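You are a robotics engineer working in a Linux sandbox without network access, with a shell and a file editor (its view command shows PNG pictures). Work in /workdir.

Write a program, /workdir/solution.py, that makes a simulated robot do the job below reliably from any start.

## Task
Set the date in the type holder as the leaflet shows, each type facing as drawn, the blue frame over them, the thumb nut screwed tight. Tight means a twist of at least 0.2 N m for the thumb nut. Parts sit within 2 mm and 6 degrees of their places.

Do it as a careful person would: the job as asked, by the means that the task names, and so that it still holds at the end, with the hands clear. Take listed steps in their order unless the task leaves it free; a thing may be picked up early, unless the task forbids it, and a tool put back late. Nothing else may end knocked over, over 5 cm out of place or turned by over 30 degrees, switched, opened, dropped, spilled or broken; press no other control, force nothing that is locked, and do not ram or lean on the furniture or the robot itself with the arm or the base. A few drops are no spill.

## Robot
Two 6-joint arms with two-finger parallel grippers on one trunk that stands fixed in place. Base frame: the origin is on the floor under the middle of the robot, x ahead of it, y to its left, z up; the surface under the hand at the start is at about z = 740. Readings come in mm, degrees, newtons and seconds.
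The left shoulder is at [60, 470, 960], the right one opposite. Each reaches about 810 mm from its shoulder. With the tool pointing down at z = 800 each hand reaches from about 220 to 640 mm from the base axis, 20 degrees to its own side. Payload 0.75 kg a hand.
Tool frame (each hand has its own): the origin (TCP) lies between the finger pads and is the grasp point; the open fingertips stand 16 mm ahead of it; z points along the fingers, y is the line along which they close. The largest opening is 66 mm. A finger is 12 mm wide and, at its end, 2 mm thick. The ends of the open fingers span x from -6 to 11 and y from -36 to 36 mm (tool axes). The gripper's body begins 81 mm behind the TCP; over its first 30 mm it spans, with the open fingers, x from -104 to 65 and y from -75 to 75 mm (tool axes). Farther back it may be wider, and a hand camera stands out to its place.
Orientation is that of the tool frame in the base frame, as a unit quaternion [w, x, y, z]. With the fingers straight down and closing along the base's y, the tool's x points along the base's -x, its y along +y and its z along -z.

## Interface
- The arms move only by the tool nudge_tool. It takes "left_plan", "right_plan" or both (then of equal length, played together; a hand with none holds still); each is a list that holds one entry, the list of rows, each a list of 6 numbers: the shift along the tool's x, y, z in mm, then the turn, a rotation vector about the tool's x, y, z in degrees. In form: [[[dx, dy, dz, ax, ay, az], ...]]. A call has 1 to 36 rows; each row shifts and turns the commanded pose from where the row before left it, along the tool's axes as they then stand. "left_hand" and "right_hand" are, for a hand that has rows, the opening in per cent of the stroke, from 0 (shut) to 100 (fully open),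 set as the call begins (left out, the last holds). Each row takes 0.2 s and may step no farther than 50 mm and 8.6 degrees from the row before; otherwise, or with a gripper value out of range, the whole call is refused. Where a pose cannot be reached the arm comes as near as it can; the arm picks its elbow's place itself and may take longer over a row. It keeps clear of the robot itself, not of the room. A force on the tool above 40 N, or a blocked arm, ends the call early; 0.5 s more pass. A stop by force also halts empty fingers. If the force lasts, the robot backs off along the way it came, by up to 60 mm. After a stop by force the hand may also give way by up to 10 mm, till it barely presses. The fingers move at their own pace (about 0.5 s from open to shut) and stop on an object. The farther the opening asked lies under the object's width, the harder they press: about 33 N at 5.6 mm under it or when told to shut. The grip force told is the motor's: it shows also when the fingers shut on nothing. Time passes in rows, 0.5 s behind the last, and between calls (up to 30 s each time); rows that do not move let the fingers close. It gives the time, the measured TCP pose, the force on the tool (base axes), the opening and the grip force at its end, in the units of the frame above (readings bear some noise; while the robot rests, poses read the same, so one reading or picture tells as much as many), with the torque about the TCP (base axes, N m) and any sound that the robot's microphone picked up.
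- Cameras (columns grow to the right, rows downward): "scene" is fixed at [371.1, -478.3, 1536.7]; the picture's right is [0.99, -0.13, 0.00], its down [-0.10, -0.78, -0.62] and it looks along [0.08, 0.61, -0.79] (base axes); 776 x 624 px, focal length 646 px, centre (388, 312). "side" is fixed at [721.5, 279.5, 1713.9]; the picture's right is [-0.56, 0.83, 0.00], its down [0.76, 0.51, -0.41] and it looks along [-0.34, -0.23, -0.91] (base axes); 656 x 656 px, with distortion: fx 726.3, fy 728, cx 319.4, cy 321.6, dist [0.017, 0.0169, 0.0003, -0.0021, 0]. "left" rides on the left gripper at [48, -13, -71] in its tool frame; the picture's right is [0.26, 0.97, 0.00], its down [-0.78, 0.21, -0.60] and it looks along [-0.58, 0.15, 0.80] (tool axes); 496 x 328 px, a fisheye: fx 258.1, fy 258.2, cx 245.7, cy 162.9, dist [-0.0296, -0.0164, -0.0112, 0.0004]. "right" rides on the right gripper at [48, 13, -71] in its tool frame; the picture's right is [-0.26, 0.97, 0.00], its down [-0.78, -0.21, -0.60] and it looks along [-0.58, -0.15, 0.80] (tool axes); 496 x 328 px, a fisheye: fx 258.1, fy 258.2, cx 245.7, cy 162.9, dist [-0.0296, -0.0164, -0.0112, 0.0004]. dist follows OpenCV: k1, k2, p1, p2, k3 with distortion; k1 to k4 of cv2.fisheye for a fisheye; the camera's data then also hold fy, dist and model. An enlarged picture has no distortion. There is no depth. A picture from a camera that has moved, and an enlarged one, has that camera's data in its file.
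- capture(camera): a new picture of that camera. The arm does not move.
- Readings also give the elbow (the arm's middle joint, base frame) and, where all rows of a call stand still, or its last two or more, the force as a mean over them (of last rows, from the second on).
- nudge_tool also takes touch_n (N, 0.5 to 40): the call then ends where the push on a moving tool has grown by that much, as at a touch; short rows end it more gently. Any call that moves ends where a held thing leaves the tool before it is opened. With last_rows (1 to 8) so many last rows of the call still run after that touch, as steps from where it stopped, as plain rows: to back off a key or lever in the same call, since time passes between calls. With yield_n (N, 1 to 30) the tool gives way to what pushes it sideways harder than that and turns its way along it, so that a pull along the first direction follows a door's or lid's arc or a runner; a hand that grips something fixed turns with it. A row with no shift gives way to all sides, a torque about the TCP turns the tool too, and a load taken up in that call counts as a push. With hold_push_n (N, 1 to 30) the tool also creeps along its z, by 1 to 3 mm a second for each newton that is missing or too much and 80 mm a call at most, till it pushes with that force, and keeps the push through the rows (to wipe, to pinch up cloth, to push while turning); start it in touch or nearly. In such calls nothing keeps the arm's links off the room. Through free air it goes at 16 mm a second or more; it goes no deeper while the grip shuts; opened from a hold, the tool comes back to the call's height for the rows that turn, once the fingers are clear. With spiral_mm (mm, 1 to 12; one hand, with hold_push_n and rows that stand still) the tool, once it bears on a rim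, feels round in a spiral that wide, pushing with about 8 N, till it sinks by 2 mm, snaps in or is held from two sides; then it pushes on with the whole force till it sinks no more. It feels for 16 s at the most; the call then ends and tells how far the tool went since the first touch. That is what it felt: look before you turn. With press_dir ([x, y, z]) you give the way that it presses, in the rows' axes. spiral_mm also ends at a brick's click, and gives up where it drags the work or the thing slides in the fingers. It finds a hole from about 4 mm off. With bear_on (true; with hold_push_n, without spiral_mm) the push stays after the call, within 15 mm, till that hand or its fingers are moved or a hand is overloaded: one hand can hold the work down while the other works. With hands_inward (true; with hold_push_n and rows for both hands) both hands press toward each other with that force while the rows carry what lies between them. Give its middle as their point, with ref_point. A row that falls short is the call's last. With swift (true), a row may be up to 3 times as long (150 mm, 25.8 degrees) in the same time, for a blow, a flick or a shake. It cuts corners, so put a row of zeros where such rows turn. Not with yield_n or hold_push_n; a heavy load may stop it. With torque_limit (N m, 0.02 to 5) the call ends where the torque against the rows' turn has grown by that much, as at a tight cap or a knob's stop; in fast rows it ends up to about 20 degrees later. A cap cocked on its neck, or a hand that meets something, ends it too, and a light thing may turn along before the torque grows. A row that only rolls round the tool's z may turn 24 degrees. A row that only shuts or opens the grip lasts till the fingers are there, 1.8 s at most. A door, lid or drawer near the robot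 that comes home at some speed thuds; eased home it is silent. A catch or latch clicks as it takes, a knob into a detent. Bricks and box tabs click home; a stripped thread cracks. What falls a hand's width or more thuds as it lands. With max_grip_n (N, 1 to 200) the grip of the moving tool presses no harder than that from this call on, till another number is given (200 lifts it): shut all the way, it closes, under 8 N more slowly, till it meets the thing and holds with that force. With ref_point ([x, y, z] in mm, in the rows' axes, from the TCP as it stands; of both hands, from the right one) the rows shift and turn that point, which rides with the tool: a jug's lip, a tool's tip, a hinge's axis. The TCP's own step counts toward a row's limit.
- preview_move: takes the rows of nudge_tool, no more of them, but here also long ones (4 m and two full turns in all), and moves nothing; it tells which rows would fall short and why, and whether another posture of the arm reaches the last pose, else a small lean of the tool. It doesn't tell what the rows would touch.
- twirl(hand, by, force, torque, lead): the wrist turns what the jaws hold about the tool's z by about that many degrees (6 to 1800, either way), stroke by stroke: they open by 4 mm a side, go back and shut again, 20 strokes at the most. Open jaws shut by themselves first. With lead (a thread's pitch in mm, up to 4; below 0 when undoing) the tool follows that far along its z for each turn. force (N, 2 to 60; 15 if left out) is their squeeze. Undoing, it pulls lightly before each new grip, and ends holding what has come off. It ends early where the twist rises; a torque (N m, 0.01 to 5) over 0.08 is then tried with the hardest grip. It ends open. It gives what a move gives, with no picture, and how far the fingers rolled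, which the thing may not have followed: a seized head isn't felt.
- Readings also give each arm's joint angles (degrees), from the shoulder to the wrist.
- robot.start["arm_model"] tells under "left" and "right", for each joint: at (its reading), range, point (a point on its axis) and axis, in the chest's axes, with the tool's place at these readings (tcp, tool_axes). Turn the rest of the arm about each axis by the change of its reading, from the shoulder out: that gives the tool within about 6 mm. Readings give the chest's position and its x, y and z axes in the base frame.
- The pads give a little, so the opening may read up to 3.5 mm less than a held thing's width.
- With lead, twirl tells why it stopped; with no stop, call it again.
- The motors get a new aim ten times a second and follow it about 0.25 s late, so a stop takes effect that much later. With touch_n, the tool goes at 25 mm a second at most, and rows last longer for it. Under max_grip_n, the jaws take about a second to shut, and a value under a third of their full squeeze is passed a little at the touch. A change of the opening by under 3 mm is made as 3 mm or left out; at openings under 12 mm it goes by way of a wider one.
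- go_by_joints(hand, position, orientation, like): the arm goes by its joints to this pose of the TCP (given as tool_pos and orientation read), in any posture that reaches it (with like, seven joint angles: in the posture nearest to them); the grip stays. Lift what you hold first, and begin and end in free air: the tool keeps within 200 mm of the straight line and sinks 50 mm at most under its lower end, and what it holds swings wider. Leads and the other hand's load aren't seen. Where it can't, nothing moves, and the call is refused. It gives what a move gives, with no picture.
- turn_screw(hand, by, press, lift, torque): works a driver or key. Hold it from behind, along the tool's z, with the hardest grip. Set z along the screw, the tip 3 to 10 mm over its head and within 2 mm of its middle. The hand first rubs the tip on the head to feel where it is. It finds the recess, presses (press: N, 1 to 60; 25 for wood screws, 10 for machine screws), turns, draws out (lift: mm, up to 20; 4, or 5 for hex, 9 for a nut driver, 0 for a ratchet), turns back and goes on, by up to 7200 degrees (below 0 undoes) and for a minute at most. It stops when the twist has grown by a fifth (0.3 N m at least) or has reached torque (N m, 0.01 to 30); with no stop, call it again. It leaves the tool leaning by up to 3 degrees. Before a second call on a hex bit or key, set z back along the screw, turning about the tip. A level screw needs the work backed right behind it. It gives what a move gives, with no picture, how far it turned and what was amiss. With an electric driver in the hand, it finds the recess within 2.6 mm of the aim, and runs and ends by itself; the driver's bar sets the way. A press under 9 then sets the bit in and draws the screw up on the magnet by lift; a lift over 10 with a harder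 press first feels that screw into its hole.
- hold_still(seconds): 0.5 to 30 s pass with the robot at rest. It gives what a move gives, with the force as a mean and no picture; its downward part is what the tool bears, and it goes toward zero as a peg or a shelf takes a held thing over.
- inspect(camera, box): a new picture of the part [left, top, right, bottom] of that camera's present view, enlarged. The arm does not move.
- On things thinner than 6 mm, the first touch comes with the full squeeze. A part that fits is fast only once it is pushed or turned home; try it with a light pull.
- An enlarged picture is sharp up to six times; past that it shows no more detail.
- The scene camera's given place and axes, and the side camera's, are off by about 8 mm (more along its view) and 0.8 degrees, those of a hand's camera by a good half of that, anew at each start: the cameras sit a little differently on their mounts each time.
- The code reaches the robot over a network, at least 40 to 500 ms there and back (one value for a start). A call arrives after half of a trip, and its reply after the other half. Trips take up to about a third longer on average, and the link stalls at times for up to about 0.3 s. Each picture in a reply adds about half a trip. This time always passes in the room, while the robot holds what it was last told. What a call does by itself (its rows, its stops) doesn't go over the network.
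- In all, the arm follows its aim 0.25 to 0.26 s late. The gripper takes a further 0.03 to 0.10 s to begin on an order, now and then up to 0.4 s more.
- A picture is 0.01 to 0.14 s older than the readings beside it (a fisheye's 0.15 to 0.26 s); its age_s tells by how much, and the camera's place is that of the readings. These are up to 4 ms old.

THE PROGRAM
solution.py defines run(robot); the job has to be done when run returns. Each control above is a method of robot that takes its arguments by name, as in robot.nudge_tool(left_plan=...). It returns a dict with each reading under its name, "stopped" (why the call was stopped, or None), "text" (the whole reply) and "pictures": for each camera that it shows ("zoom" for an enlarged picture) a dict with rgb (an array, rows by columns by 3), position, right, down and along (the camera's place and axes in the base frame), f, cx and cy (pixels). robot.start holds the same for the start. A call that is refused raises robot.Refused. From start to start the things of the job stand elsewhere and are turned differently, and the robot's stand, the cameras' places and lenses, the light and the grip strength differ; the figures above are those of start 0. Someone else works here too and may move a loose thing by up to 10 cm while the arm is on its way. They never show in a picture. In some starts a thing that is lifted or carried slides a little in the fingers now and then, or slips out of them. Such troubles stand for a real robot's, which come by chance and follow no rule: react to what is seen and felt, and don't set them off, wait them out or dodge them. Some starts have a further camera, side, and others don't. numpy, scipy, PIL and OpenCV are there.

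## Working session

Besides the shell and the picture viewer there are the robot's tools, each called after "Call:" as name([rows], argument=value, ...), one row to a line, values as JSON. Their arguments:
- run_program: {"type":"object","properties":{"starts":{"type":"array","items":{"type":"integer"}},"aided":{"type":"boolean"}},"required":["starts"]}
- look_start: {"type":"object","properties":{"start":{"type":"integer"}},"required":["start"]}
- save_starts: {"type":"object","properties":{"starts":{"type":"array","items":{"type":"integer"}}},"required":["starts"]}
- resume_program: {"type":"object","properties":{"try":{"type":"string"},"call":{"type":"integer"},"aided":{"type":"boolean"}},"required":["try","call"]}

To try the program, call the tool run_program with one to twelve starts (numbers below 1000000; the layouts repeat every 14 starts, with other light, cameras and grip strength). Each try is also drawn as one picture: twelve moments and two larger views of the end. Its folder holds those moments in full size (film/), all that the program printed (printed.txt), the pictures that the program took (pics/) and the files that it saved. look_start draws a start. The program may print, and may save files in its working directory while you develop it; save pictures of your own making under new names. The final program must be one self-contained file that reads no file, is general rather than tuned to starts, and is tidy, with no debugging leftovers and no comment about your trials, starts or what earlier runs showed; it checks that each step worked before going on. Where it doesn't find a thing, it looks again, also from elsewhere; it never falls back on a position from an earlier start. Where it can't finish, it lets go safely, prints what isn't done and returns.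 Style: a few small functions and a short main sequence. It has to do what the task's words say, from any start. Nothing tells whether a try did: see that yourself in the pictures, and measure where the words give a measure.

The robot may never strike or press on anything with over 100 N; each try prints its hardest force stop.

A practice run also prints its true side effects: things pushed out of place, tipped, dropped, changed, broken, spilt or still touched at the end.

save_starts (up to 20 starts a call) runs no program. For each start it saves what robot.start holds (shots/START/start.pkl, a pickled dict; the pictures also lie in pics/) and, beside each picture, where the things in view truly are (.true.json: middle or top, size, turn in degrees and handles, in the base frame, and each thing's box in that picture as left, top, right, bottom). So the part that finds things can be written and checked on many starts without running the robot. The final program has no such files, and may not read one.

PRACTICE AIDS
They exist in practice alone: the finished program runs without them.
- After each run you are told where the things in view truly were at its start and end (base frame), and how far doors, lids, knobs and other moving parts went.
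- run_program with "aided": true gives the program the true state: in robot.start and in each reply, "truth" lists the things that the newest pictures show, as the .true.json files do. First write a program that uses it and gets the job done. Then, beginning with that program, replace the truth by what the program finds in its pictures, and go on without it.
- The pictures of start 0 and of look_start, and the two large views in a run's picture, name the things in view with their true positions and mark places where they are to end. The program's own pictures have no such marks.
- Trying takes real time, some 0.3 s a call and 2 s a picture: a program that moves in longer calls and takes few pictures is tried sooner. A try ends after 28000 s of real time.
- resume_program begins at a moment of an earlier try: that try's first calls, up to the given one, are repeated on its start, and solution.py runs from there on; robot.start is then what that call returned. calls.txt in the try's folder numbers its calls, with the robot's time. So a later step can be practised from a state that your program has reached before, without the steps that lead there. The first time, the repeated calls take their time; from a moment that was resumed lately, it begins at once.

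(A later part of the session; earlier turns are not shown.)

```bash
cd /workdir/dev; ls; wc -l p[0-9]_*.py; cat p1_geom.py p2_vision.py
```

```text
__pycache__
build.py
exp_full.py
fD.pkl
fit_finger.py
fit_holder.py
fit_parts.py
fl.py
hv.pkl
hv2.pkl
id0.pkl
id22.pkl
kin.py
main.py
mock.py
p1_geom.py
p2_vision.py
p3_arm.py
p4_survey.py
p5_plan.py
p6_work.py
p7_main.py
s0.py
s1.py
s2.py
s3.py
t1.py
t2.py
t3.py
t4.py
t5.py
t6.py
t7.py
tv.pkl
util.py
vis.py
wrap.py
  304 p1_geom.py
  201 p2_vision.py
  223 p3_arm.py
  188 p4_survey.py
  166 p5_plan.py
  203 p6_work.py
   98 p7_main.py
 1383 total
"""Sets the date 27.12 K in the type holder, lays the blue frame over it and tightens the thumb nut.

Lengths are in mm and angles in degrees; poses are 4 x 4 matrices in the base frame. The fixed cameras
find the parts roughly. Each grasp and each fit is steered by the hand's camera, which matches the
parts' edges to the shapes below. Parts that lie badly or far away are first set down in a better place.
"""
import contextlib
import functools
import itertools
from typing import NamedTuple

import cv2
import numpy as np
from scipy.spatial import ConvexHull
from scipy.spatial.transform import Rotation

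TABLE, REACH_Y = 740.0, 440.0  # the table's height; how far to each side the job's things are put
UP = np.array([0.0, 0.0, 1.0])
# The leaflet's types in the order of its steps: the glyph and its pocket's place along the holder.
DATE = (("2", 44.5), ("7", 26.0), ("1", -1.05), ("2", -19.6), ("K", -44.6))
POCKET_FLOOR, FRAME_SEAT, NUT_SEAT, NUT_START, STUD_TOP, STUD_X = 12.0, 25.0, 30.0, 37.7, 41.3, 88.0
PITCH, TIGHT = 1.25, 0.33  # the stud's thread; the twist in N m that the nut is given


class Failed(Exception):
    """A step did not work; the message says which."""


# ---------------------------------------------------------------- poses

def turn(x=0.0, y=0.0, z=0.0):
    T = np.eye(4)
    T[:3, :3] = Rotation.from_rotvec([x, y, z], degrees=True).as_matrix()
    return T


def shift(x=0.0, y=0.0, z=0.0):
    T = np.eye(4)
    T[:3, 3] = x, y, z
    return T


def as_pose(v):
    return shift(*v[:3]) @ turn(*v[3:])


def as_vector(T):
    return np.r_[T[:3, 3], Rotation.from_matrix(T[:3, :3]).as_rotvec(degrees=True)]


def carry(T, points):
    """Points (n x 3) moved by a pose, or by each of many poses."""
    return np.asarray(points, float) @ np.swapaxes(T[..., :3, :3], -1, -2) + T[..., None, :3, 3]


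def placed(T, point):
    """The pose T with its origin put at a point."""
    return shift(*(point - T[:3, 3])) @ T


def about(point, rotation):
    """A turn about a point."""
    return shift(*point) @ rotation @ shift(*-point)


def swing(a, b):
    """The shortest turn that takes direction a to direction b."""
    axis = np.cross(a, b)
    return turn(*unit(axis) * np.degrees(np.arctan2(norm(axis), np.dot(a, b))))


def apart(A, B):
    """The distance and the angle between two poses."""
    v = as_vector(inv(A) @ B)
    return norm(v[:3]), norm(v[3:])


def norm(v):
    return np.linalg.norm(v, axis=-1)


def unit(v):
    return v / (norm(v)[..., None] + 1e-12)


inv = np.linalg.inv


# ---------------------------------------------------------------- shapes of the things

def line(*points):
    return list(zip(points, points[1:]))


def rectangle(x0, x1, y0, y1, z):
    return line((x0, y0, z), (x1, y0, z), (x1, y1, z), (x0, y1, z), (x0, y0, z))


def box_edges(x0, x1, y0, y1, z0, z1):
    posts = [((x, y, z0), (x, y, z1)) for x in (x0, x1) for y in (y0, y1)]
    return rectangle(x0, x1, y0, y1, z0) + rectangle(x0, x1, y0, y1, z1) + posts


def box(x0, x1, y0, y1, z0, z1):
    return np.array(list(itertools.product((x0, x1), (y0, y1), (z0, z1))), float)


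def arc(x, y, radius, start=0, end=360, steps=16):
    angles = np.radians(np.linspace(start, end, steps + 1))
    return list(zip(x + radius * np.cos(angles), y + radius * np.sin(angles)))


def ring(x, z, radius, steps=16):
    return [(u, v, z) for u, v in arc(x, 0, radius, steps=steps)]


def along(edges, spacing):
    """Points along straight edges, and the edges' directions there."""
    points, ways = [], []
    for a, b in np.array(edges, float):
        n = max(1, round(norm(b - a) / spacing))
        points += [a + (b - a) * (k + 0.5) / n for k in range(n)]
        ways += [unit(b - a)] * n
    return np.array(points), np.array(ways)


class Shape:
    """Edges that show in pictures, round rods whose outline shows, and convex solids that hide both."""

    def __init__(self, edges, solids, spacing, rods=(), twins=(np.eye(4),)):
        self.points, self.ways = along(edges, spacing)
        self.edges, self.spacing, self.rods, self.twins = np.array(edges, float), spacing, rods, twins
        self.solids = [np.array(s, float) for s in solids]
        self.faces = [np.unique(ConvexHull(s).equations.round(5), axis=0) for s in self.solids]
        self.corners = np.vstack(self.solids)
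        self.low, self.high = self.corners.min(0), self.corners.max(0)
        self.middle, self.radius = (self.low + self.high) / 2, norm(self.high - self.low) / 2
        struts = {tuple(sorted(map(tuple, s[list(pair)]))) for s in self.solids for face in ConvexHull(s).simplices
                  for pair in itertools.combinations(face, 2)}
        self.skin = np.unique(np.vstack([self.corners, along(list(struts), 14 if self.radius < 200 else 100)[0]]), axis=0)

    def distance(self, points):
        """Roughly how far points lie outside the solids."""
        return np.min([(points @ faces[:, :3].T + faces[:, 3]).max(-1) for faces in self.faces], axis=0)

    def hides(self, points, eye):
        hidden = np.zeros(len(points), bool)
        for faces in self.faces:
            start = points @ faces[:, :3].T + faces[:, 3] + 0.25
            slope = (eye - points) @ faces[:, :3].T + 1e-9
            enter = np.where(slope < 0, -start / slope, 0).max(1)
            leave = np.where(slope > 0, -start / slope, 1).min(1)
            hidden |= np.maximum(enter, 0) < np.minimum(leave, 1)
        return hidden

    def seen_from(self, eye):
        """Points on the edges that show from a place, and the edges' directions there."""
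        points, ways = self.points, self.ways
        for a, b, radius in self.rods:
            a, b = np.array(a, float), np.array(b, float)
            side = unit(np.cross(b - a, eye - a)) * radius
            p, w = along([(a + side, b + side), (a - side, b - side)], self.spacing)
            points, ways = np.vstack([points, p]), np.vstack([ways, w])
        shown = ~self.hides(points, eye)
        return points[shown], ways[shown]


def holder_shape():
    """The handle points along -x and the front, with the label, faces -y."""
    dot = (10.3, 14.55, -8.9, -4.2, 20.9, 40.6)
    edges = box_edges(*dot) + box_edges(-104, 104, -24.1, 24.1, 0, 24.5)[8:] + rectangle(-104, 104, -24.1, 24.1, 0)
    solids = [box(*dot), box(-104, 104, -24.1, 24.1, 0, POCKET_FLOOR), box(-169, -112, -7, 7, 5, 20)]
    for s in (1, -1):
        edges += rectangle(72.4 * s, 104 * s, -24.1, 24.1, 24.5)
        edges += [((-72.4, y * s, 21), (72.4, y * s, 21)) for y in (16, 24.1)]
        solids += [box(72.4 * s, 104 * s, -24.1, 24.1, 0, 24.5), box(-72.4, 72.4, 16 * s, 24.1 * s, 0, 21)]
    for x0, x1 in ((-71, -54.4), (-34.85, -29.35), (8.7, 16.2), (54.3, 71)):
        edges += rectangle(x0, x1, -14.55, 14.55, 20.9)
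        solids.append(box(x0, x1, -14.55, 14.55, 0, 20.9))
    edges += line(*ring(STUD_X, STUD_TOP, 3.1, 10)) + line(*ring(-STUD_X, 36.2, 2.1, 8))
    solids += [box(85.5, 90.5, -2.5, 2.5, 24, 41), box(-90.5, -85.5, -2.5, 2.5, 24, 35)]
    rods = [((STUD_X, 0, 26), (STUD_X, 0, 39), 4), ((-STUD_X, 0, 26), (-STUD_X, 0, 32), 4),
            ((-120, 0, 12.7), (-160, 0, 12.7), 10.55)]
    return Shape(edges, solids, 2.5, rods)


def type_shape():
    foot, head = (-8, 8, -14, 14, 0, 12.7), (-7.85, 7.85, -9.95, 9.95, 12.7, 28.9)
    return Shape(box_edges(*foot) + box_edges(*head)[4:], [box(*foot), box(*head[:4], 12, 28.9)], 1.5)


def frame_shape():
    edges = []
    for z, s in itertools.product((0, 5), (1, -1)):
        edges += [((-98, 21 * s, z), (98, 21 * s, z)), ((104 * s, -15, z), (104 * s, 15, z)),
                  ((-55, 11.1 * s, z), (55, 11.1 * s, z)), ((55 * s, -11.1, z), (55 * s, 11.1, z))]
    edges += line(*ring(STUD_X, 5, 4.6, 12)) + line(*ring(-STUD_X, 5, 4.6, 12))
    solids = [b for s in (1, -1) for b in (box(55 * s, 104 * s, -21, 21, 0, 5), box(-104, 104, 11.1 * s, 21 * s, 0, 5))]
    return Shape(edges, solids, 2.5, twins=(np.eye(4), turn(z=180)))


def nut_shape():
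    angles = np.radians(np.arange(0, 361, 5))
    radii, edges = 14 - 1.3 * np.abs(np.cos(6 * angles)) ** 1.5, []
    for rim, face in ((1, 0), (11, 12)):
        edges += line(*[(r * np.cos(a), r * np.sin(a), rim) for r, a in zip(radii, angles)]) + line(*ring(0, face, 4.25, 20))
    twins = [turn(z=z) for z in range(0, 360, 30)]
    return Shape(edges, [ring(0, 0, 12.9, 12) + ring(0, 12, 12.9, 12)], 1.2, [((0, 0, 2), (0, 0, 10), 13.8)], twins)


def slab_shape(length, width, height):
    """A wooden block. Its solid is a little lower, as the fingertips may come down to it."""
    x, y = length / 2, width / 2
    return Shape(box_edges(-x, x, -y, y, 0, height), [box(-x, x, -y, y, -6, height - 2.5)], 4)


def leaflet_shape():
    """A sheet that leans back over its foot; its front faces -y."""
    sheet = [(-210, -96.5, 1), (210, -96.5, 1), (210, 56.5, 265), (-210, 56.5, 265)]
    return Shape(line(*sheet, sheet[0]), [sheet + [(-210, 96.5, 0), (210, 96.5, 0)]], 6)


@functools.cache
def finger_shape(gap):
    """Both fingers in the tool's frame, with the edges of their outline as the hand's camera sees it."""
    edges, solids = [], []
    for s in (1, -1):
        def at(x, y, z):
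            return x, s * (gap / 2 + y), z
        edges += line(at(-16.9, 3.86, -24), at(-3, 0, 16), at(6.95, 0, 16)) + line(at(6.95, 1.76, 16), at(13.05, 15.05, -14))
        solids.append([at(-3, 0, 16), at(6.95, 0, 16), at(-3, 1.76, 16), at(6.95, 1.76, 16),
                       at(-23, 5.5, -42), at(30, 5.5, -42), at(-13, 27.5, -42), at(18.8, 27.5, -42)])
    return Shape(edges, solids, 1.0)


@functools.cache
def hand_shape(gap):
    """The fingers, their carriers, the camera and the gripper's body."""
    carriers = [box(-32, 32, s * gap / 2, s * (gap / 2 + 44), -81, -42) for s in (1, -1)]
    body = [box(28, 70, -36, 36, -110, -62), box(-108, 60, -78, 78, -200, -78)]
    return Shape([((0, 0, 0), (0, 0, 1))], finger_shape(gap).solids + carriers + body, 1.0)


HOLDER, TYPE, FRAME, NUT = holder_shape(), type_shape(), frame_shape(), nut_shape()
BOARD, REST, LEAFLET = slab_shape(180, 110, 8), slab_shape(160, 60, 16), leaflet_shape()

# The middle lines of the mirrored glyphs on a type's face.
GLYPHS = {
    "1": [[(3, 4), (-0.8, 7), (-0.8, -7)]],
    "2": [arc(0, 3.3, 4, 10, 215) + [(4.1, -7.1), (-4.1, -7.1)]],
    "3": [arc(0, 3.6, 3.5, 30, 270) + arc(0, -3.3, 3.8, 90, 325)],
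    "5": [[(-4, 7.1), (3.3, 7.1)] + arc(0.3, -2.8, 4.3, 40, 320)],
    "7": [[(4, 7.1), (-4.4, 7.1), (1, -6.9)]],
    "K": [[(3.9, 7), (3.9, -7.1)], [(3.9, -1.6), (-4.4, 6.8)], [(0.8, 1), (-4.4, -7.1)]],
}


class Thing:
    def __init__(self, shape, pose, glyph=None, camera=None):
        self.shape, self.pose, self.glyph, self.camera = shape, pose, glyph, camera

    @property
    def middle(self):
        return carry(self.pose, [self.shape.middle])[0]

    def hides(self, points, eye):
        back = inv(self.pose)
        return self.shape.hides(carry(back, points), carry(back, [eye])[0])


class Step(NamedTuple):
    name: str
    shape: Shape
    glyph: str
    seat: np.ndarray  # the part's pose in the holder's frame; the nut's where the thread begins


STEPS = [Step("type " + glyph, TYPE, glyph, shift(x, 0, POCKET_FLOOR)) for glyph, x in DATE]
STEPS += [Step("frame", FRAME, None, shift(z=FRAME_SEAT))]
STEPS += [Step(name, NUT, None, shift(STUD_X, 0, NUT_START)) for name in ("thumb nut", "tightening the nut")]
STAND = Thing(Shape([((0, 0, 0), (0, 0, 1))], [box(-300, 208, -700, 700, 0, 840)], 1.0), np.eye(4))  # the robot's own


@functools.cache
def assembly(done):
    """The holder with the parts of that many steps in it."""
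    parts = [(HOLDER, np.eye(4))] + [(step.shape, step.seat) for step in STEPS[:done] if step.shape is not NUT]
    edges = np.vstack([carry(pose, shape.edges) for shape, pose in parts])
    return Shape(edges, [carry(pose, solid) for shape, pose in parts for solid in shape.solids], 2.0, HOLDER.rods)


def clearance(shape, poses, things, floor=TABLE):
    """Roughly how far a shape at each of these poses stays from the things and above the floor, up to 30 mm."""
    least = np.minimum(carry(poses, shape.corners)[..., 2].min(1) - floor + 2.5, 30)
    for thing in [STAND, *things]:
        relative = inv(thing.pose) @ poses
        near = shape.distance(carry(inv(relative), [thing.shape.middle])[:, 0]) < thing.shape.radius + least
        if near.any():
            ours = thing.shape.distance(carry(relative[near], shape.skin)).min(1)
            theirs = shape.distance(carry(inv(relative[near]), thing.shape.skin)).min(1)
            least[near] = np.min([least[near], ours, theirs], axis=0)
    return least


# ---------------------------------------------------------------- pictures

class Picture:
    """A picture with its camera's pose (x to the right, y down, z along the view)."""

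    def __init__(self, data, pose=None):
        self.rgb, self.f = data["rgb"], float(data["f"])
        self.focal = np.array([self.f, data.get("fy", self.f)])
        self.centre = np.array([data["cx"], data["cy"]]) - 0.5
        self.size = np.array(self.rgb.shape[1::-1])
        self.fisheye, self.dist = data.get("model") == "fisheye", np.array(data.get("dist", np.zeros(5)), float)
        if pose is None:
            axes = Rotation.from_matrix(np.array([data["right"], data["down"], data["along"]]).T)
            pose = as_pose(np.r_[data["position"], axes.as_rotvec(degrees=True)])
        self.pose = pose
        self.tone = cv2.GaussianBlur(np.sqrt(self.rgb.astype(np.float32) * 255), (0, 0), 0.8)

    @property
    def eye(self):
        return self.pose[:3, 3]

    def pixels(self, points):
        X = (points - self.eye) @ self.pose[:3, :3]
        side, k = norm(X[..., :2]) + 1e-9, self.dist
        if self.fisheye:
            a = np.minimum(np.arctan2(side, X[..., 2]), 1.3)
            r = a * (1 + k[0] * a ** 2 + k[1] * a ** 4 + k[2] * a ** 6 + k[3] * a ** 8)
        else:
            r = np.minimum(side / np.maximum(X[..., 2], 1e-3), 5)
            r = r * (1 + k[0] * np.minimum(r, 1) ** 2 + k[1] * np.minimum(r, 1) ** 4)
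        return X[..., :2] * (r / side)[..., None] * self.focal + self.centre

    def ray(self, pixel):
        way = unit(np.r_[(pixel - self.centre) / self.focal, 1])
        for _ in range(30):
            miss = (pixel - self.pixels(self.eye + self.pose[:3, :3] @ way)) / self.focal
            way = unit(way + np.r_[miss, 0] * 0.8)
        return self.pose[:3, :3] @ way

    def on_level(self, pixel, z):
        ray = self.ray(pixel)
        return self.eye + ray * (z - self.eye[2]) / min(ray[2], -1e-3)

    def shows(self, pixels, border=4):
        return ((pixels > border) & (pixels < self.size - border - 1)).all(-1)

    def scale(self, point):
        """Pixels for each mm at a point."""
        return self.f / norm(point - self.eye)


def sample(image, pixels):
    """The image's values at an array (rows x columns x 2) of pixels."""
    pixels = pixels.astype(np.float32)
    return cv2.remap(image, pixels[..., 0], pixels[..., 1], cv2.INTER_CUBIC, borderMode=cv2.BORDER_REPLICATE)


def outline(picture, shape, pose, blockers=()):
    """The shape's edge points that should show in the picture, their pixels and the edges' normals there."""
    points, ways = shape.seen_from(carry(inv(pose), [picture.eye])[0])
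    world = carry(pose, points)
    pixels = picture.pixels(world)
    tangent = picture.pixels(world + 0.1 * ways @ pose[:3, :3].T) - pixels
    keep = picture.shows(pixels) & (norm(tangent) > 0.015 * picture.scale(world))
    for thing in blockers:
        keep[keep] = ~thing.hides(world[keep], picture.eye)
    return points[keep], pixels[keep], unit(tangent[keep])[:, ::-1] * [-1, 1]


def nearest_edges(picture, pixels, normals, reach):
    """How far along each normal the picture has a clear edge (nan for none)."""
    step = max(0.5, reach / 16)
    offsets = np.arange(-reach - step, reach + 1.5 * step, step)
    lines = pixels[:, None] + offsets[:, None] * normals[:, None]
    profile = sum(sample(picture.tone, lines + k * normals[:, None, ::-1] * [-1, 1]) for k in (-1.5, 0, 1.5)) / 3
    slope = norm(profile[:, 2:] - profile[:, :-2]) / (2 * step)
    before, peak, after, offsets = slope[:, :-2], slope[:, 1:-1], slope[:, 2:], offsets[2:-2]
    merit = np.sqrt(peak) * np.exp(-1.5 * (offsets / reach) ** 2) * ((peak >= before) & (peak > after) & (peak > 2.5))
    best = np.arange(len(pixels)), merit.argmax(1)
    fine = (before - after)[best] / (2 * np.minimum((before - 2 * peak + after)[best], -1e-6))
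    return np.where(merit[best] > 0, offsets[best[1]] + step * np.clip(fine, -1, 1), np.nan)


def fit_edges(pictures, shape, pose, blockers=(), reach=8.0, trust=(30, 30, 30, 10, 10, 10)):
    """Moves the shape till its edges lie on those of the pictures, searching that many pixels wide at first.

    trust tells how far the given pose may be off. Returns the pose and the share of the edges that were found.
    """
    first, found = pose, 0.0
    for width in np.r_[np.geomspace(reach, 2.5, 6), 2.0, 2.0]:
        rows, misses, count = [], [], 0
        for picture in pictures:
            points, pixels, normals = outline(picture, shape, pose, blockers)
            if len(points) < 5:
                continue
            miss = nearest_edges(picture, pixels, normals, width)
            moved = picture.pixels(carry(pose @ NUDGES, points)) - pixels
            rows.append((moved * normals).sum(2).T[np.isfinite(miss)] / 0.01)
            misses.append(miss[np.isfinite(miss)])
            count += len(points)
        if count < 20:
            return first, 0.0
        J, miss = np.vstack(rows), np.concatenate(misses)
        stiff, step = 1 / np.square(trust), np.zeros(6)
        for _ in range(6):
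            weight = 1 / (1 + ((miss - J @ step) / (0.25 * width)) ** 2)
            step = np.linalg.solve((J.T * weight) @ J + np.diag(stiff),
                                   (J.T * weight) @ miss - stiff * as_vector(inv(first) @ pose))
        pose, found = pose @ as_pose(step), np.sum(np.abs(miss - J @ step) < 1.3) / count
    return pose, found


NUDGES = np.array([as_pose(v) for v in 0.01 * np.eye(6)])


def edge_maps(picture, shrink, pad):
    """For each of eight directions, where the shrunken picture has an edge across it."""
    small = cv2.resize(picture.tone, None, fx=1 / shrink, fy=1 / shrink, interpolation=cv2.INTER_AREA)
    gx, gy = cv2.Sobel(small, -1, 1, 0) / 8, cv2.Sobel(small, -1, 0, 1) / 8
    maps = []
    for a in np.arange(8) * np.pi / 8:
        across, slant = norm(gx * np.cos(a) + gy * np.sin(a)), norm(gy * np.cos(a) - gx * np.sin(a))
        edge = np.clip(across - 2 * slant, 0, 8).astype(np.float32)
        maps.append(np.pad(cv2.GaussianBlur(edge, (0, 0), 1.2) - cv2.GaussianBlur(edge, (0, 0), 6), pad))
    return np.array(maps)


def slide_onto_edges(picture, shape, poses, span, blockers=(), keep=3, grain=0.6):
    """Slides each pose up to span mm across the view; returns those that then match the picture's edges best."""
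    middle = carry(poses[0], [shape.middle])[0]
    shrink = float(np.clip(picture.scale(middle) * grain, 1, 8))
    n = int(span * picture.scale(middle) / shrink) + 1
    maps, ranked = edge_maps(picture, shrink, n), []
    for pose in poses:
        points, pixels, normals = (a[::2] for a in outline(picture, shape, pose, blockers))
        if len(points) < 10:
            continue
        bins = np.round(np.arctan2(normals[:, 1], normals[:, 0]) * 8 / np.pi).astype(int) % 8
        cells = np.minimum(((pixels + 0.5) / shrink).astype(int), np.array(maps.shape[:0:-1]) - 2 * n - 1)
        score = sum(maps[k, v:v + 2 * n + 1, u:u + 2 * n + 1] for k, (u, v) in zip(bins, cells))
        v, u = np.unravel_index(score.argmax(), score.shape)
        ranked.append((score[v, u] / np.sqrt(len(points)), pose, points, pixels + shrink * np.array([u - n, v - n])))
    ranked.sort(key=lambda entry: -entry[0])
    return [pose_for_pixels(picture, *entry[1:]) for entry in ranked[:keep]], shrink


def pose_for_pixels(picture, pose, points, pixels):
    """The pose near the given one that puts the points at those pixels."""
    for _ in range(3):
        now = picture.pixels(carry(pose, points))
        J = (picture.pixels(carry(pose @ NUDGES, points)) - now).reshape(6, -1).T / 0.01
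        pose = pose @ as_pose(np.linalg.solve(J.T @ J + np.diag([0.01] * 3 + [5.0] * 3), J.T @ (pixels - now).ravel()))
    return pose


def fits(picture, shape, poses, span, blockers=(), keep=3, grain=0.6):
    """Poses near these that fit the picture, each with the share of its edges that were found, the best first."""
    starts, shrink = slide_onto_edges(picture, shape, poses, span, blockers, keep, grain)
    results = [fit_edges([picture], shape, start, blockers, 3 * shrink + 2) for start in starts]
    return sorted(results, key=lambda fit: -fit[1]) or [(poses[0], 0.0)]


def locate(picture, shape, pose, span, blockers=()):
    """Finds a shape within about span mm and a few degrees of a pose; returns as fit_edges does."""
    middle = carry(pose, [shape.middle])[0]
    twists = range(-8, 9, 2) if shape.radius > 50 else (-10, 0, 10)
    poses = [shift(*unit(middle - picture.eye) * depth) @ about(pose[:3, 3], turn(z=a)) @ pose
             for depth in np.linspace(-0.7, 0.7, 5) * span for a in twists]
    return fits(picture, shape, poses, span, blockers)[0]


def glyph_template(strokes):
    image = np.zeros((76, 56), np.float32)
    cv2.polylines(image, [np.round(np.array(s) * 4 + [27.5, 37.5]).astype(np.int32) for s in strokes], False, 1.0, 10)
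    return cv2.GaussianBlur(image, (0, 0), 1.5)


TEMPLATES = {glyph: glyph_template(strokes) for glyph, strokes in GLYPHS.items()}


def read_glyph(picture, pose, blockers=()):
    """The glyph on a type (None if it can't be read), and its pose turned so that the glyph stands along +y."""
    x, y = np.meshgrid((np.arange(56) - 27.5) / 4, (np.arange(76) - 37.5) / 4)
    face = carry(pose, np.c_[x.ravel(), y.ravel(), np.full(x.size, 29.8)])
    pixels = picture.pixels(face)
    if unit(picture.eye - face.mean(0)) @ pose[:3, 2] < 0.3 or not picture.shows(pixels, 0).all():
        return None, pose
    shown = np.ones(x.size, bool)
    for thing in blockers:
        shown &= ~thing.hides(face, picture.eye)
    if shown.mean() < 0.7:
        return None, pose
    dark = -sample(picture.tone[..., 0], pixels.reshape(76, 56, 2)).ravel()[shown]
    matches = sorted(((np.corrcoef(dark, template.ravel()[::way][shown])[0, 1], glyph, way)
                      for glyph, template in TEMPLATES.items() for way in (1, -1)), reverse=True)
    match, glyph, way = matches[0]
    if not match > max(0.6, matches[1][0] + 0.06):
        return None, pose
    return glyph, pose @ turn(z=90 - 90 * way)
```

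```bash
cd /workdir/dev; cat p3_arm.py p4_survey.py
```

```text
# ---------------------------------------------------------------- the arms

SHOULDER = {"left": np.array([60.0, 470.0, 960.0]), "right": np.array([60.0, -470.0, 960.0])}
UPPER_ARM, ARM_BEND, FOREARM, HAND = 305.9, 11.31, 300.0, 199.8
LOWEST_ELBOW = (302.0, 48.0)  # out from the shoulder and above it
JOINT_LOW, JOINT_HIGH = np.array([-174, -103, 12, -173, 5, -174]), np.array([174, 70, 176, 173, 125, 174])
STICTION = np.array([0.27, 0.65, 0.35, 0.05, 0.0, 0.35])  # how far a motor's aim must lead before its joint moves
LEARNING = np.array([0.3, 0.4, 0.3, 0.1, 0.1, 0.2])  # the share of a joint's miss that is taken to last
STROKE, TIP = 66.0, 16.0


def tool_pose(side, q):
    """The tool's pose for six joint angles: swivel, shoulder, elbow, roll, pitch, roll."""
    upper = shift(*SHOULDER[side]) @ turn(z=q[0]) @ turn(y=q[1] + ARM_BEND) @ shift(z=UPPER_ARM)
    fore = upper @ turn(y=q[2] - ARM_BEND) @ shift(z=FOREARM)
    return fore @ turn(z=q[3]) @ turn(y=q[4]) @ turn(z=q[5]) @ shift(z=HAND)


def joints(side, T):
    """The joint angles for one tool pose or many. A pose too far away gives the stretched arm."""
    x, y, z = np.moveaxis(T[..., :3, 3] - HAND * T[..., :3, 2] - SHOULDER[side], -1, 0)
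    d = np.clip(np.sqrt(x * x + y * y + z * z), 20, UPPER_ARM + FOREARM - 0.01)
    swivel = np.arctan2(y, x)
    upper = np.arctan2(np.hypot(x, y), z) - np.arccos((UPPER_ARM ** 2 + d * d - FOREARM ** 2) / (2 * UPPER_ARM * d))
    elbow = np.arccos((d * d - UPPER_ARM ** 2 - FOREARM ** 2) / (2 * UPPER_ARM * FOREARM))
    fore = Rotation.from_euler("ZY", np.stack([swivel, upper + elbow], -1).reshape(-1, 2)).as_matrix()
    M = np.swapaxes(fore, 1, 2).reshape(*x.shape, 3, 3) @ T[..., :3, :3]
    wrist = (np.arctan2(M[..., 1, 2], M[..., 0, 2]), np.arccos(np.clip(M[..., 2, 2], -1, 1)),
             np.arctan2(M[..., 2, 1], -M[..., 2, 0]))
    return np.degrees(np.stack([swivel, upper, elbow, *wrist], -1)) + [0, -ARM_BEND, ARM_BEND, 0, 0, 0]


def leeway(side, T):
    """By how many degrees the joints keep within their range at these poses, and by how many mm the wrist in reach."""
    q = joints(side, T)
    spare = np.minimum(q - JOINT_LOW, JOINT_HIGH - q)
    wrist = T[..., :3, 3] - HAND * T[..., :3, 2] - SHOULDER[side]
    reach = FOREARM - np.hypot(norm(wrist[..., :2]) - LOWEST_ELBOW[0], wrist[..., 2] - LOWEST_ELBOW[1])
    return np.minimum(spare[..., [0, 2, 3, 4, 5]].min(-1), reach)


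class Arm:
    """One arm with its hand and camera. It moves by the readings and corrects them by what it sees."""

    def __init__(self, robot, side):
        self.robot, self.side, self.reply = robot, side, robot.start
        self.twist, self.offset = np.eye(4), np.zeros(3)  # take the tool's pose as read to the true one
        self.drift = np.zeros(6)  # how far the joints come to rest off their aim, beyond the usual sag
        self.aim = None  # the commanded pose, while it is known
        self.load = self.origin = None  # the thing in the fingers, with its pose in the tool's frame; where it was taken
        self.wide = Picture(robot.start["pictures"][side])
        self.mount = self.given_mount = inv(self.reading) @ self.wide.pose
        self.calibrated = self.parked = False

    @property
    def reading(self):
        w, x, y, z = self.reply[self.side + "_orientation"]
        return as_pose(np.r_[self.reply[self.side + "_tool_pos"], Rotation.from_quat([x, y, z, w]).as_rotvec(degrees=True)])

    def believed(self, reading):
        return placed(self.twist @ reading, reading[:3, 3] + self.offset)

    @property
    def pose(self):
        return self.believed(self.reading)

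    @property
    def q(self):
        return joints(self.side, self.reading)

    @property
    def gap(self):
        return self.reply[self.side + "_finger_gap"]

    @property
    def fingers(self):
        return Thing(finger_shape(round(self.gap)), self.pose)

    def joints_for(self, pose):
        q = joints(self.side, placed(inv(self.twist) @ pose, pose[:3, 3] - self.offset))
        return np.clip(q, JOINT_LOW, JOINT_HIGH)

    def sag(self, q):
        reach = np.sin(np.radians([q[1] + ARM_BEND, q[1] + q[2]]))
        return self.drift + [0, 0.75 * reach[0] + 0.55 * reach[1], 0.52 * reach[1], 0, 0, 0]

    def send(self, rows, **options):
        """Runs rows of steps along the tool's axes."""
        self.parked = False
        for k in range(0, len(rows), 36):
            self.reply = self.robot.nudge_tool(**{self.side + "_plan": [rows[k:k + 36]]}, **options)
            if self.reply["stopped"]:
                self.aim = None
                raise Failed(f"the {self.side} arm was stopped: {self.reply['stopped']}")

    def command(self, path, **options):
        """Sends the motors' aim through a list of joint angles."""
        if self.aim is None:
            self.regain_aim()
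        poses, rows = [self.aim] + [tool_pose(self.side, q) for q in path], []
        for a, b in zip(poses, poses[1:]):
            step = as_vector(inv(a) @ b)
            n = int(max(norm(step[:3]) / 45, norm(step[3:]) / 8)) + 1
            rows += [as_vector(inv(as_pose(step * k / n)) @ as_pose(step * (k + 1) / n)).tolist() for k in range(n)]
        self.send(rows, **options)
        self.aim = poses[-1]

    def regain_aim(self):
        """Makes the commanded pose a known one again."""
        q = self.q - self.sag(self.q)
        aim = tool_pose(self.side, q)
        x, y, z, w = Rotation.from_matrix(aim[:3, :3]).as_quat().tolist()
        like = np.insert(q * ([-1, 1, 1, -1, 1, -1] if self.side == "left" else 1), 2, 0).tolist()
        self.reply = self.robot.go_by_joints(hand=self.side, position=aim[:3, 3].tolist(), orientation=[w, x, y, z], like=like)
        self.aim = aim

    def follow(self, path, learn=True, **options):
        """Brings the joints themselves through a list of angles, leading each by its sag and its stiction."""
        steps = np.diff([self.q] + path, axis=0)
        moving = np.abs(steps.sum(0)) > 0.04
        lead = np.where(moving, np.sign(steps[len(steps) // 2:].sum(0)) * STICTION, 0)
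        self.command([q + lead - self.sag(q) for q in path], **options)
        if learn:
            self.drift = np.clip(self.drift + LEARNING * np.clip(self.q - path[-1], -0.6, 0.6) * moving, -1.5, 1.5)

    def relax(self):
        """Stops pressing on what the hand has met."""
        self.command([self.q - self.sag(self.q)])

    def travel(self, pose, things):
        """Moves through free air by the joints, on the lowest arch that keeps clear of the things."""
        start, end = self.q, self.joints_for(pose)
        n = int(max(apart(self.pose, pose)[0] / 22, np.abs(end - start).max() / 5)) + 3
        share = (1 - np.cos(np.linspace(0, np.pi, n + 1)))[:, None] / 2
        middle, paths = tool_pose(self.side, (start + end) / 2), []
        inward = unit((SHOULDER[self.side] - middle[:3, 3]) * [1, 1, 0])
        for up, back in ((0, 0), (25, 10), (50, 30), (90, 70), (120, 140)):
            arch = joints(self.side, shift(*(up * UP + back * inward)) @ middle) - (start + end) / 2
            path = start + (end - start) * share + arch * np.sin(np.pi * share)
            room = self.room(np.array([self.believed(tool_pose(self.side, q)) for q in path]), things)
            paths.append((min(room.min(), min(room[0], room[-1], 28) - 2), -up, list(path[1:])))
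        self.follow(max(paths)[2])

    def room(self, poses, things):
        """How far the hand and its load stay from the things at these poses."""
        room = clearance(hand_shape(round(self.gap)), poses, things)
        return np.minimum(room, clearance(self.load.shape, poses @ self.load.pose, things)) if self.load else room

    def glide(self, pose, pace=8.0, **options):
        """Moves on a straight line."""
        start = self.pose
        step = as_vector(inv(start) @ pose)
        n = int(max(norm(step[:3]) / pace, norm(step[3:]) / 4)) + 1
        self.follow([self.joints_for(start @ as_pose(step * (k + 1) / n)) for k in range(n)], **options)

    def settle(self, pose, within, point=(0, 0, TIP), tries=7):
        """Moves to a pose till a point of the tool is that near its place. The wrist alone does the last bit."""
        for _ in range(tries):
            now = self.pose
            miss = carry(pose, [point])[0] - carry(now, [point])[0]
            if norm(miss[:2]) < within and abs(miss[2]) < within + 0.7 and apart(now, pose)[1] < 0.7 + within:
                return True
            wrist = carry(now, [(0, 0, -HAND)])[0]
            aimed = swing(pose[:3, :3] @ np.add(point, (0, 0, HAND)), carry(pose, [point])[0] - wrist) @ pose
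            aimed = placed(aimed, wrist) @ shift(z=HAND)
            short = carry(aimed, [point])[0] - carry(pose, [point])[0]
            if apart(aimed, pose)[1] < 0.6 and norm(short[:2]) < within / 2 and abs(short[2]) < within + 0.7:
                self.follow([self.joints_for(aimed)])
            else:
                self.glide(pose)
        return False

    def screw(self, step, limit):
        """Rolls the tool on in steps, following the thread. Tells whether the twist grew by the limit."""
        rows = [[0, 0, PITCH * step / 360, 0, 0, step]] * int(np.clip((166 - self.q[5]) / step, 1, 36))
        self.reply, self.aim = self.robot.nudge_tool(**{self.side + "_plan": [rows]}, torque_limit=limit), None
        return "torque" in (self.reply["stopped"] or "")

    def park(self, things):
        """Folds the arm away over the robot's stand."""
        self.twist, self.offset = np.eye(4), np.zeros(3)
        self.travel(tool_pose(self.side, [80 if self.side == "right" else -80, -30, 135, 0, 75, 0]), things)
        self.parked = True

    def grip(self, gap):
        """Opens or shuts the fingers where the hand is."""
        self.send([[0.0] * 6] * 5, **{self.side + "_hand": float(np.clip(100 * gap / STROKE, 0, 100))})

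    def look(self, point=None, radius=None):
        """The hand camera's whole view, or that within a radius of a point, enlarged."""
        self.wide.pose = self.pose @ self.mount
        if point is None:
            return Picture(self.robot.capture(camera=self.side)["pictures"][self.side], self.wide.pose)
        return enlarge(self.robot, self.side, self.wide, point, radius)

    def calibrate(self):
        """Finds how the camera sits on its mount from the open fingertips in its picture."""
        self.mount, open_fingers = self.given_mount, finger_shape.__wrapped__(self.gap)
        open_fingers.faces = []
        picture = self.look(carry(self.pose, [(0, 0, 8)])[0], 48)
        poses = [shift(*picture.pose[:3, 2] * d) @ self.pose for d in range(-15, 16, 3)]
        starts, shrink = slide_onto_edges(picture, open_fingers, poses, 16)
        starts = [placed(self.pose, carry(start, [(0, 0, TIP)])[0]) @ shift(z=-TIP) for start in starts]
        seen, found = max((fit_edges([picture], open_fingers, start, (), 3 * shrink + 2, (30, 30, 30, 0.1, 0.1, 0.1))
                           for start in starts), key=lambda fit: fit[1], default=(None, 0))
        if found > 0.7:
            self.mount, self.calibrated = inv(seen) @ picture.pose, True
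        return found

    def register(self, seen, known):
        """Corrects the tool's pose, given that a thing at a known pose was seen at another."""
        true = known @ inv(seen) @ self.pose
        self.twist, self.offset = placed(true @ inv(self.reading), np.zeros(3)), true[:3, 3] - self.reading[:3, 3]


def enlarge(robot, camera, wide, point, radius):
    """An enlarged picture of what a camera shows within a radius of a point."""
    half = np.clip(radius * wide.scale(point), wide.size[0] / 14, wide.size[1] / 2 - 1)
    middle = np.clip(wide.pixels(point), half, wide.size - half)
    corners = np.r_[middle - half, middle + half].round().astype(int).tolist()
    return Picture(robot.inspect(camera=camera, box=corners)["pictures"]["zoom"], wide.pose)


# ---------------------------------------------------------------- finding the things on the table

GRID = np.array([[(x, y, TABLE) for y in range(-480, 481, 10)] for x in range(200, 701, 10)], float)


def table_colour(view):
    pixels = view.pixels(GRID[8:-8, 8:-8])
    rgb = sample(view.rgb.astype(np.float32), pixels)[view.shows(pixels)]
    return np.median(rgb[rgb.sum(1) >= np.percentile(rgb.sum(1), 60)], axis=0)


def colours(picture, table):
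    """Masks for the colours of the job's things, judged against the table's own."""
    rgb = cv2.GaussianBlur(picture.rgb.astype(np.float32), (0, 0), 0.7)
    red, green, blue = np.moveaxis(np.log((rgb + 8) / (table + 8)), 2, 0)
    a, b = red - green, green - blue
    return {"table": (np.abs(a) < 0.06) & (np.abs(b - 0.02) < 0.09) & (green > -0.55),
            "brass": (b > 0.17) & (b > 2 * a + 0.07) & (a > -0.1), "wood": (a > 0.09) & (a < 0.27) & (b > 0.03) & (b < 2 * a),
            "red": (a > 0.3) & (b < 0.35), "blue": (b < -0.3) & (a < -0.1), "dark": (green < -0.5) & (np.abs(a) < 0.2) & (b < 0.1) & (b > -0.3)}


def silhouette(picture, things, grow):
    """The pixels that the things cover, and those within so many more."""
    mask = np.zeros(picture.rgb.shape[:2], np.uint8)
    for thing in things:
        for solid in thing.shape.solids:
            cv2.fillConvexPoly(mask, cv2.convexHull(picture.pixels(carry(thing.pose, solid)).round().astype(np.int32)), 1)
    return cv2.dilate(mask, np.ones((2 * grow + 1, 2 * grow + 1), np.uint8)) > 0


def patches(picture, mask, least, most):
    """The patches of a mask that lie over the table and are so many mm across, largest first."""
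    count, labels, stats, middles = cv2.connectedComponentsWithStats(cv2.morphologyEx(mask.astype(np.uint8), cv2.MORPH_OPEN, np.ones((3, 3))))
    for k in 1 + np.argsort(-stats[1:, 4]):
        point = picture.on_level(middles[k], TABLE + 13)
        if 215 < point[0] < 900 and abs(point[1]) < REACH_Y + 70 and least < np.sqrt(stats[k, 4]) / picture.scale(point) < most:
            yield labels == k, point


def attitudes(yaws, tilts=(np.eye(4),)):
    return [turn(z=yaw) @ tilt for yaw in yaws for tilt in tilts]


class Kind(NamedTuple):
    """How a kind of thing is found."""
    shape: Shape
    colour: str
    across: tuple  # the least and the most that its patch of that colour measures
    anchor: tuple  # the point of the shape at the patch's middle
    ways: list  # the ways in which it may lie, the usual ones first


FALLEN = [turn(**{axis: angle}) for axis in "xy" for angle in (25, 45, 65, 90, 105, 180, -25, -45, -65, -90, -105)]
KINDS = [Kind(HOLDER, "red", (15, 45), (-140, 0, 13), [attitudes(range(0, 360, 2))]),
         Kind(FRAME, "blue", (40, 110), (0, 0, 0), [attitudes(range(0, 180, 2))]),
         Kind(BOARD, "wood", (70, 180), (0, 0, 8), [attitudes(range(0, 180, 2))]),
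         Kind(REST, "wood", (60, 125), (0, 0, 13), [attitudes(range(0, 180, 2))]),
         Kind(TYPE, "brass", (15, 60), (0, 0, 14), [attitudes(range(0, 180, 8)), attitudes(range(0, 180, 12), FALLEN)]),
         Kind(NUT, "dark", (14, 34), (0, 0, 7), [attitudes((0, 10, 20)), attitudes(range(0, 180, 10), [turn(x=90)])])]


def examine(picture, mask, kind, point, blockers):
    """The thing of that kind near a point in an enlarged picture, if there is one. It should fill its patch of colour."""
    mm, (merit, found, best) = picture.scale(point), (0.0, 0.0, None)
    for ways in kind.ways:
        poses = shift(*point) @ np.array(ways) @ shift(*-np.array(kind.anchor))
        for pose, share in fits(picture, kind.shape, poses, 22, blockers, 5 + len(ways) // 30):
            glyph, pose = read_glyph(picture, pose, blockers) if kind.shape is TYPE else (None, pose)
            thing = Thing(kind.shape, pose, glyph)
            inner, outer = (silhouette(picture, [thing], int(width * mm)) for width in (1, 7))
            spill = (mask & outer & ~inner).sum() / (inner.sum() + 1)
            if share > 0.55 and share - spill + 0.3 * bool(glyph) > merit:
                merit, found, best = share - spill + 0.3 * bool(glyph), share, thing
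        if merit > (0.95 if kind.shape is TYPE else 0.7):
            break
    note("examine", kind.shape, (found, merit), best and best.glyph, picture, best and best.pose, blockers)
    return best if merit > 0.6 else None


def ground(thing, eye, pivot, supports):
    """Squares a thing up with the table, turning it about a pivot, and slides it along the line of sight till it rests.

    Tells whether that is about where its size in the picture puts it.
    """
    axis = max(np.vstack([thing.pose[:3, :3].T, -thing.pose[:3, :3].T]), key=lambda way: way[2])
    if axis[2] > np.cos(np.radians(9)):
        thing.pose = about(pivot, swing(axis, UP)) @ thing.pose
    way = unit(thing.middle - eye)
    drop = (TABLE - carry(thing.pose, thing.shape.points)[:, 2].min()) / min(way[2], -0.05)
    poses = np.array([shift(*way * (drop - back)) @ thing.pose for back in range(60)])
    back = (clearance(thing.shape, shift(z=-2) @ poses, supports, 0) > -1.5).argmax()
    thing.pose = poses[back]
    return abs(drop - back) < 25 + 0.1 * norm(thing.middle - eye)


class Table:
    """What is known of the things on the table, and how many of the steps are done."""

    def __init__(self, robot):
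        self.robot, self.things, self.done, self.view = robot, [], 0, None

    def all(self, *shapes):
        return [thing for thing in self.things if thing.shape in shapes]

    def besides(self, thing):
        return [other for other in self.things if other is not thing]

    @property
    def holder(self):
        return next(iter(self.all(assembly(self.done))), None)

    @property
    def seated(self):
        return [Thing(step.shape, self.holder.pose @ step.seat, step.glyph) for step in STEPS[:self.done] if self.holder]

    def tick_off(self, part):
        """Counts a step as done. The holder, which now has the part in it, is to be found anew."""
        self.things = [thing for thing in self.besides(part) if thing is not self.holder]
        self.done += 1

    def capture(self):
        return Picture(self.robot.capture(camera="scene")["pictures"]["scene"])

    def survey(self):
        """Keeps the things that look the same as before to the scene camera, and finds the others."""
        before, self.view = self.view, self.capture()
        changed = norm(self.view.tone - (before or self.view).tone) > 25
        self.things = [thing for thing in self.things if changed[silhouette(self.view, [thing], 1)].sum()
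                       <= 0.03 * silhouette(self.view, [thing], 1).sum()]
        self.search("scene", self.view)

    def search(self, camera, view, fingers=()):
        """Looks closely at each patch of a picture that may be a thing not yet known."""
        table = table_colour(view)
        masks = colours(view, table)
        seen = [thing for thing in self.things if thing.camera == camera == "scene"]
        if not fingers and not any(thing.shape is LEAFLET for thing in seen):
            seen += self.find_leaflet(camera, view)
        for kind in KINDS:
            kind = kind._replace(shape=assembly(self.done)) if kind.shape is HOLDER else kind
            covers = [thing for thing in seen if thing.shape not in (BOARD, REST) and (kind.shape is NUT or thing is not self.holder)]
            mask = cv2.morphologyEx(masks[kind.colour].astype(np.uint8), cv2.MORPH_CLOSE, np.ones((3, 3))) > 0
            covers += self.seated if self.holder in seen else []
            mask &= ~silhouette(view, covers, 3)
            while (kind.shape is TYPE or not self.all(kind.shape)) and (patch := next(patches(view, mask, *kind.across), None)):
                region, point = patch
                picture = enlarge(self.robot, camera, view, point, norm(kind.shape.corners - kind.anchor).max() + 26)
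                unknown = colours(picture, table)[kind.colour] & ~silhouette(picture, covers, 6)
                thing = examine(picture, unknown, kind, point, [*seen, *fingers])
                if thing and (region & silhouette(view, [thing], 2)).sum() > 0.25 * region.sum():
                    region = silhouette(view, [thing], 3)
                    seen += self.admit(thing, camera, view, masks, bool(fingers), seen)
                mask &= ~region

    def find_leaflet(self, camera, view):
        poses = [shift(x, y, TABLE) @ turn(z=a) for x in range(680, 900, 50) for y in range(-250, 251, 50) for a in range(-120, -59, 4)]
        pose, found = fits(view, LEAFLET, poses, 40, keep=8, grain=3.5)[0]
        note("examine", LEAFLET, found, None, view, pose, [])
        return self.admit(Thing(LEAFLET, pose), camera, view, None, False, []) if found > 0.7 else []

    def admit(self, thing, camera, view, masks, by_hand, seen):
        """Puts a thing that was seen on the list, unless it is known from another picture; returns what stands there."""
        found = [thing]
        if thing.shape is FRAME and masks["wood"][silhouette(view, found, 8)].mean() > 0.05:
            found.append(Thing(REST, thing.pose @ shift(z=-16)))
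        supports = self.all(BOARD, REST, assembly(self.done)) if len(found) == 1 and thing.shape in (TYPE, NUT, FRAME) else []
        if not ground(found[-1], view.eye, view.eye if by_hand else thing.middle, supports):
            return []
        if len(found) == 2:
            thing.pose = found[1].pose @ shift(z=16)
        for new in found:
            new.camera = camera
            twins = [old for old in self.things + self.seated if old.shape is new.shape and old not in seen
                     and (new.shape is not TYPE or norm(old.middle - new.middle) < 40 and (old.glyph == new.glyph or None in (old.glyph, new.glyph)))]
            if all(new.glyph and not old.glyph for old in twins):
                self.things = [old for old in self.things if old not in twins] + [new]
        return found

    def free_spots(self):
        """Places where the scene camera now sees bare table, each with a price for how narrow it is."""
        view = self.capture()
        pixels, mask = view.pixels(GRID), colours(view, table_colour(view))["table"] & ~silhouette(view, self.all(LEAFLET), 3)
        bare = (sample(cv2.blur(mask.astype(np.float32), (5, 5)), pixels) > 0.6) & view.shows(pixels)
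        room = 10 * cv2.distanceTransform(np.pad(bare, 1).astype(np.uint8), cv2.DIST_L2, 5)[1:-1, 1:-1]
        spots = np.dstack([GRID[..., :2], 0.5 * np.maximum(65 - room, 0) + 0.2 * np.maximum(330 - GRID[..., 0], 0)])
        return spots[1::2, ::2][((room > 32) & (GRID[..., 0] > 265))[1::2, ::2]]
```

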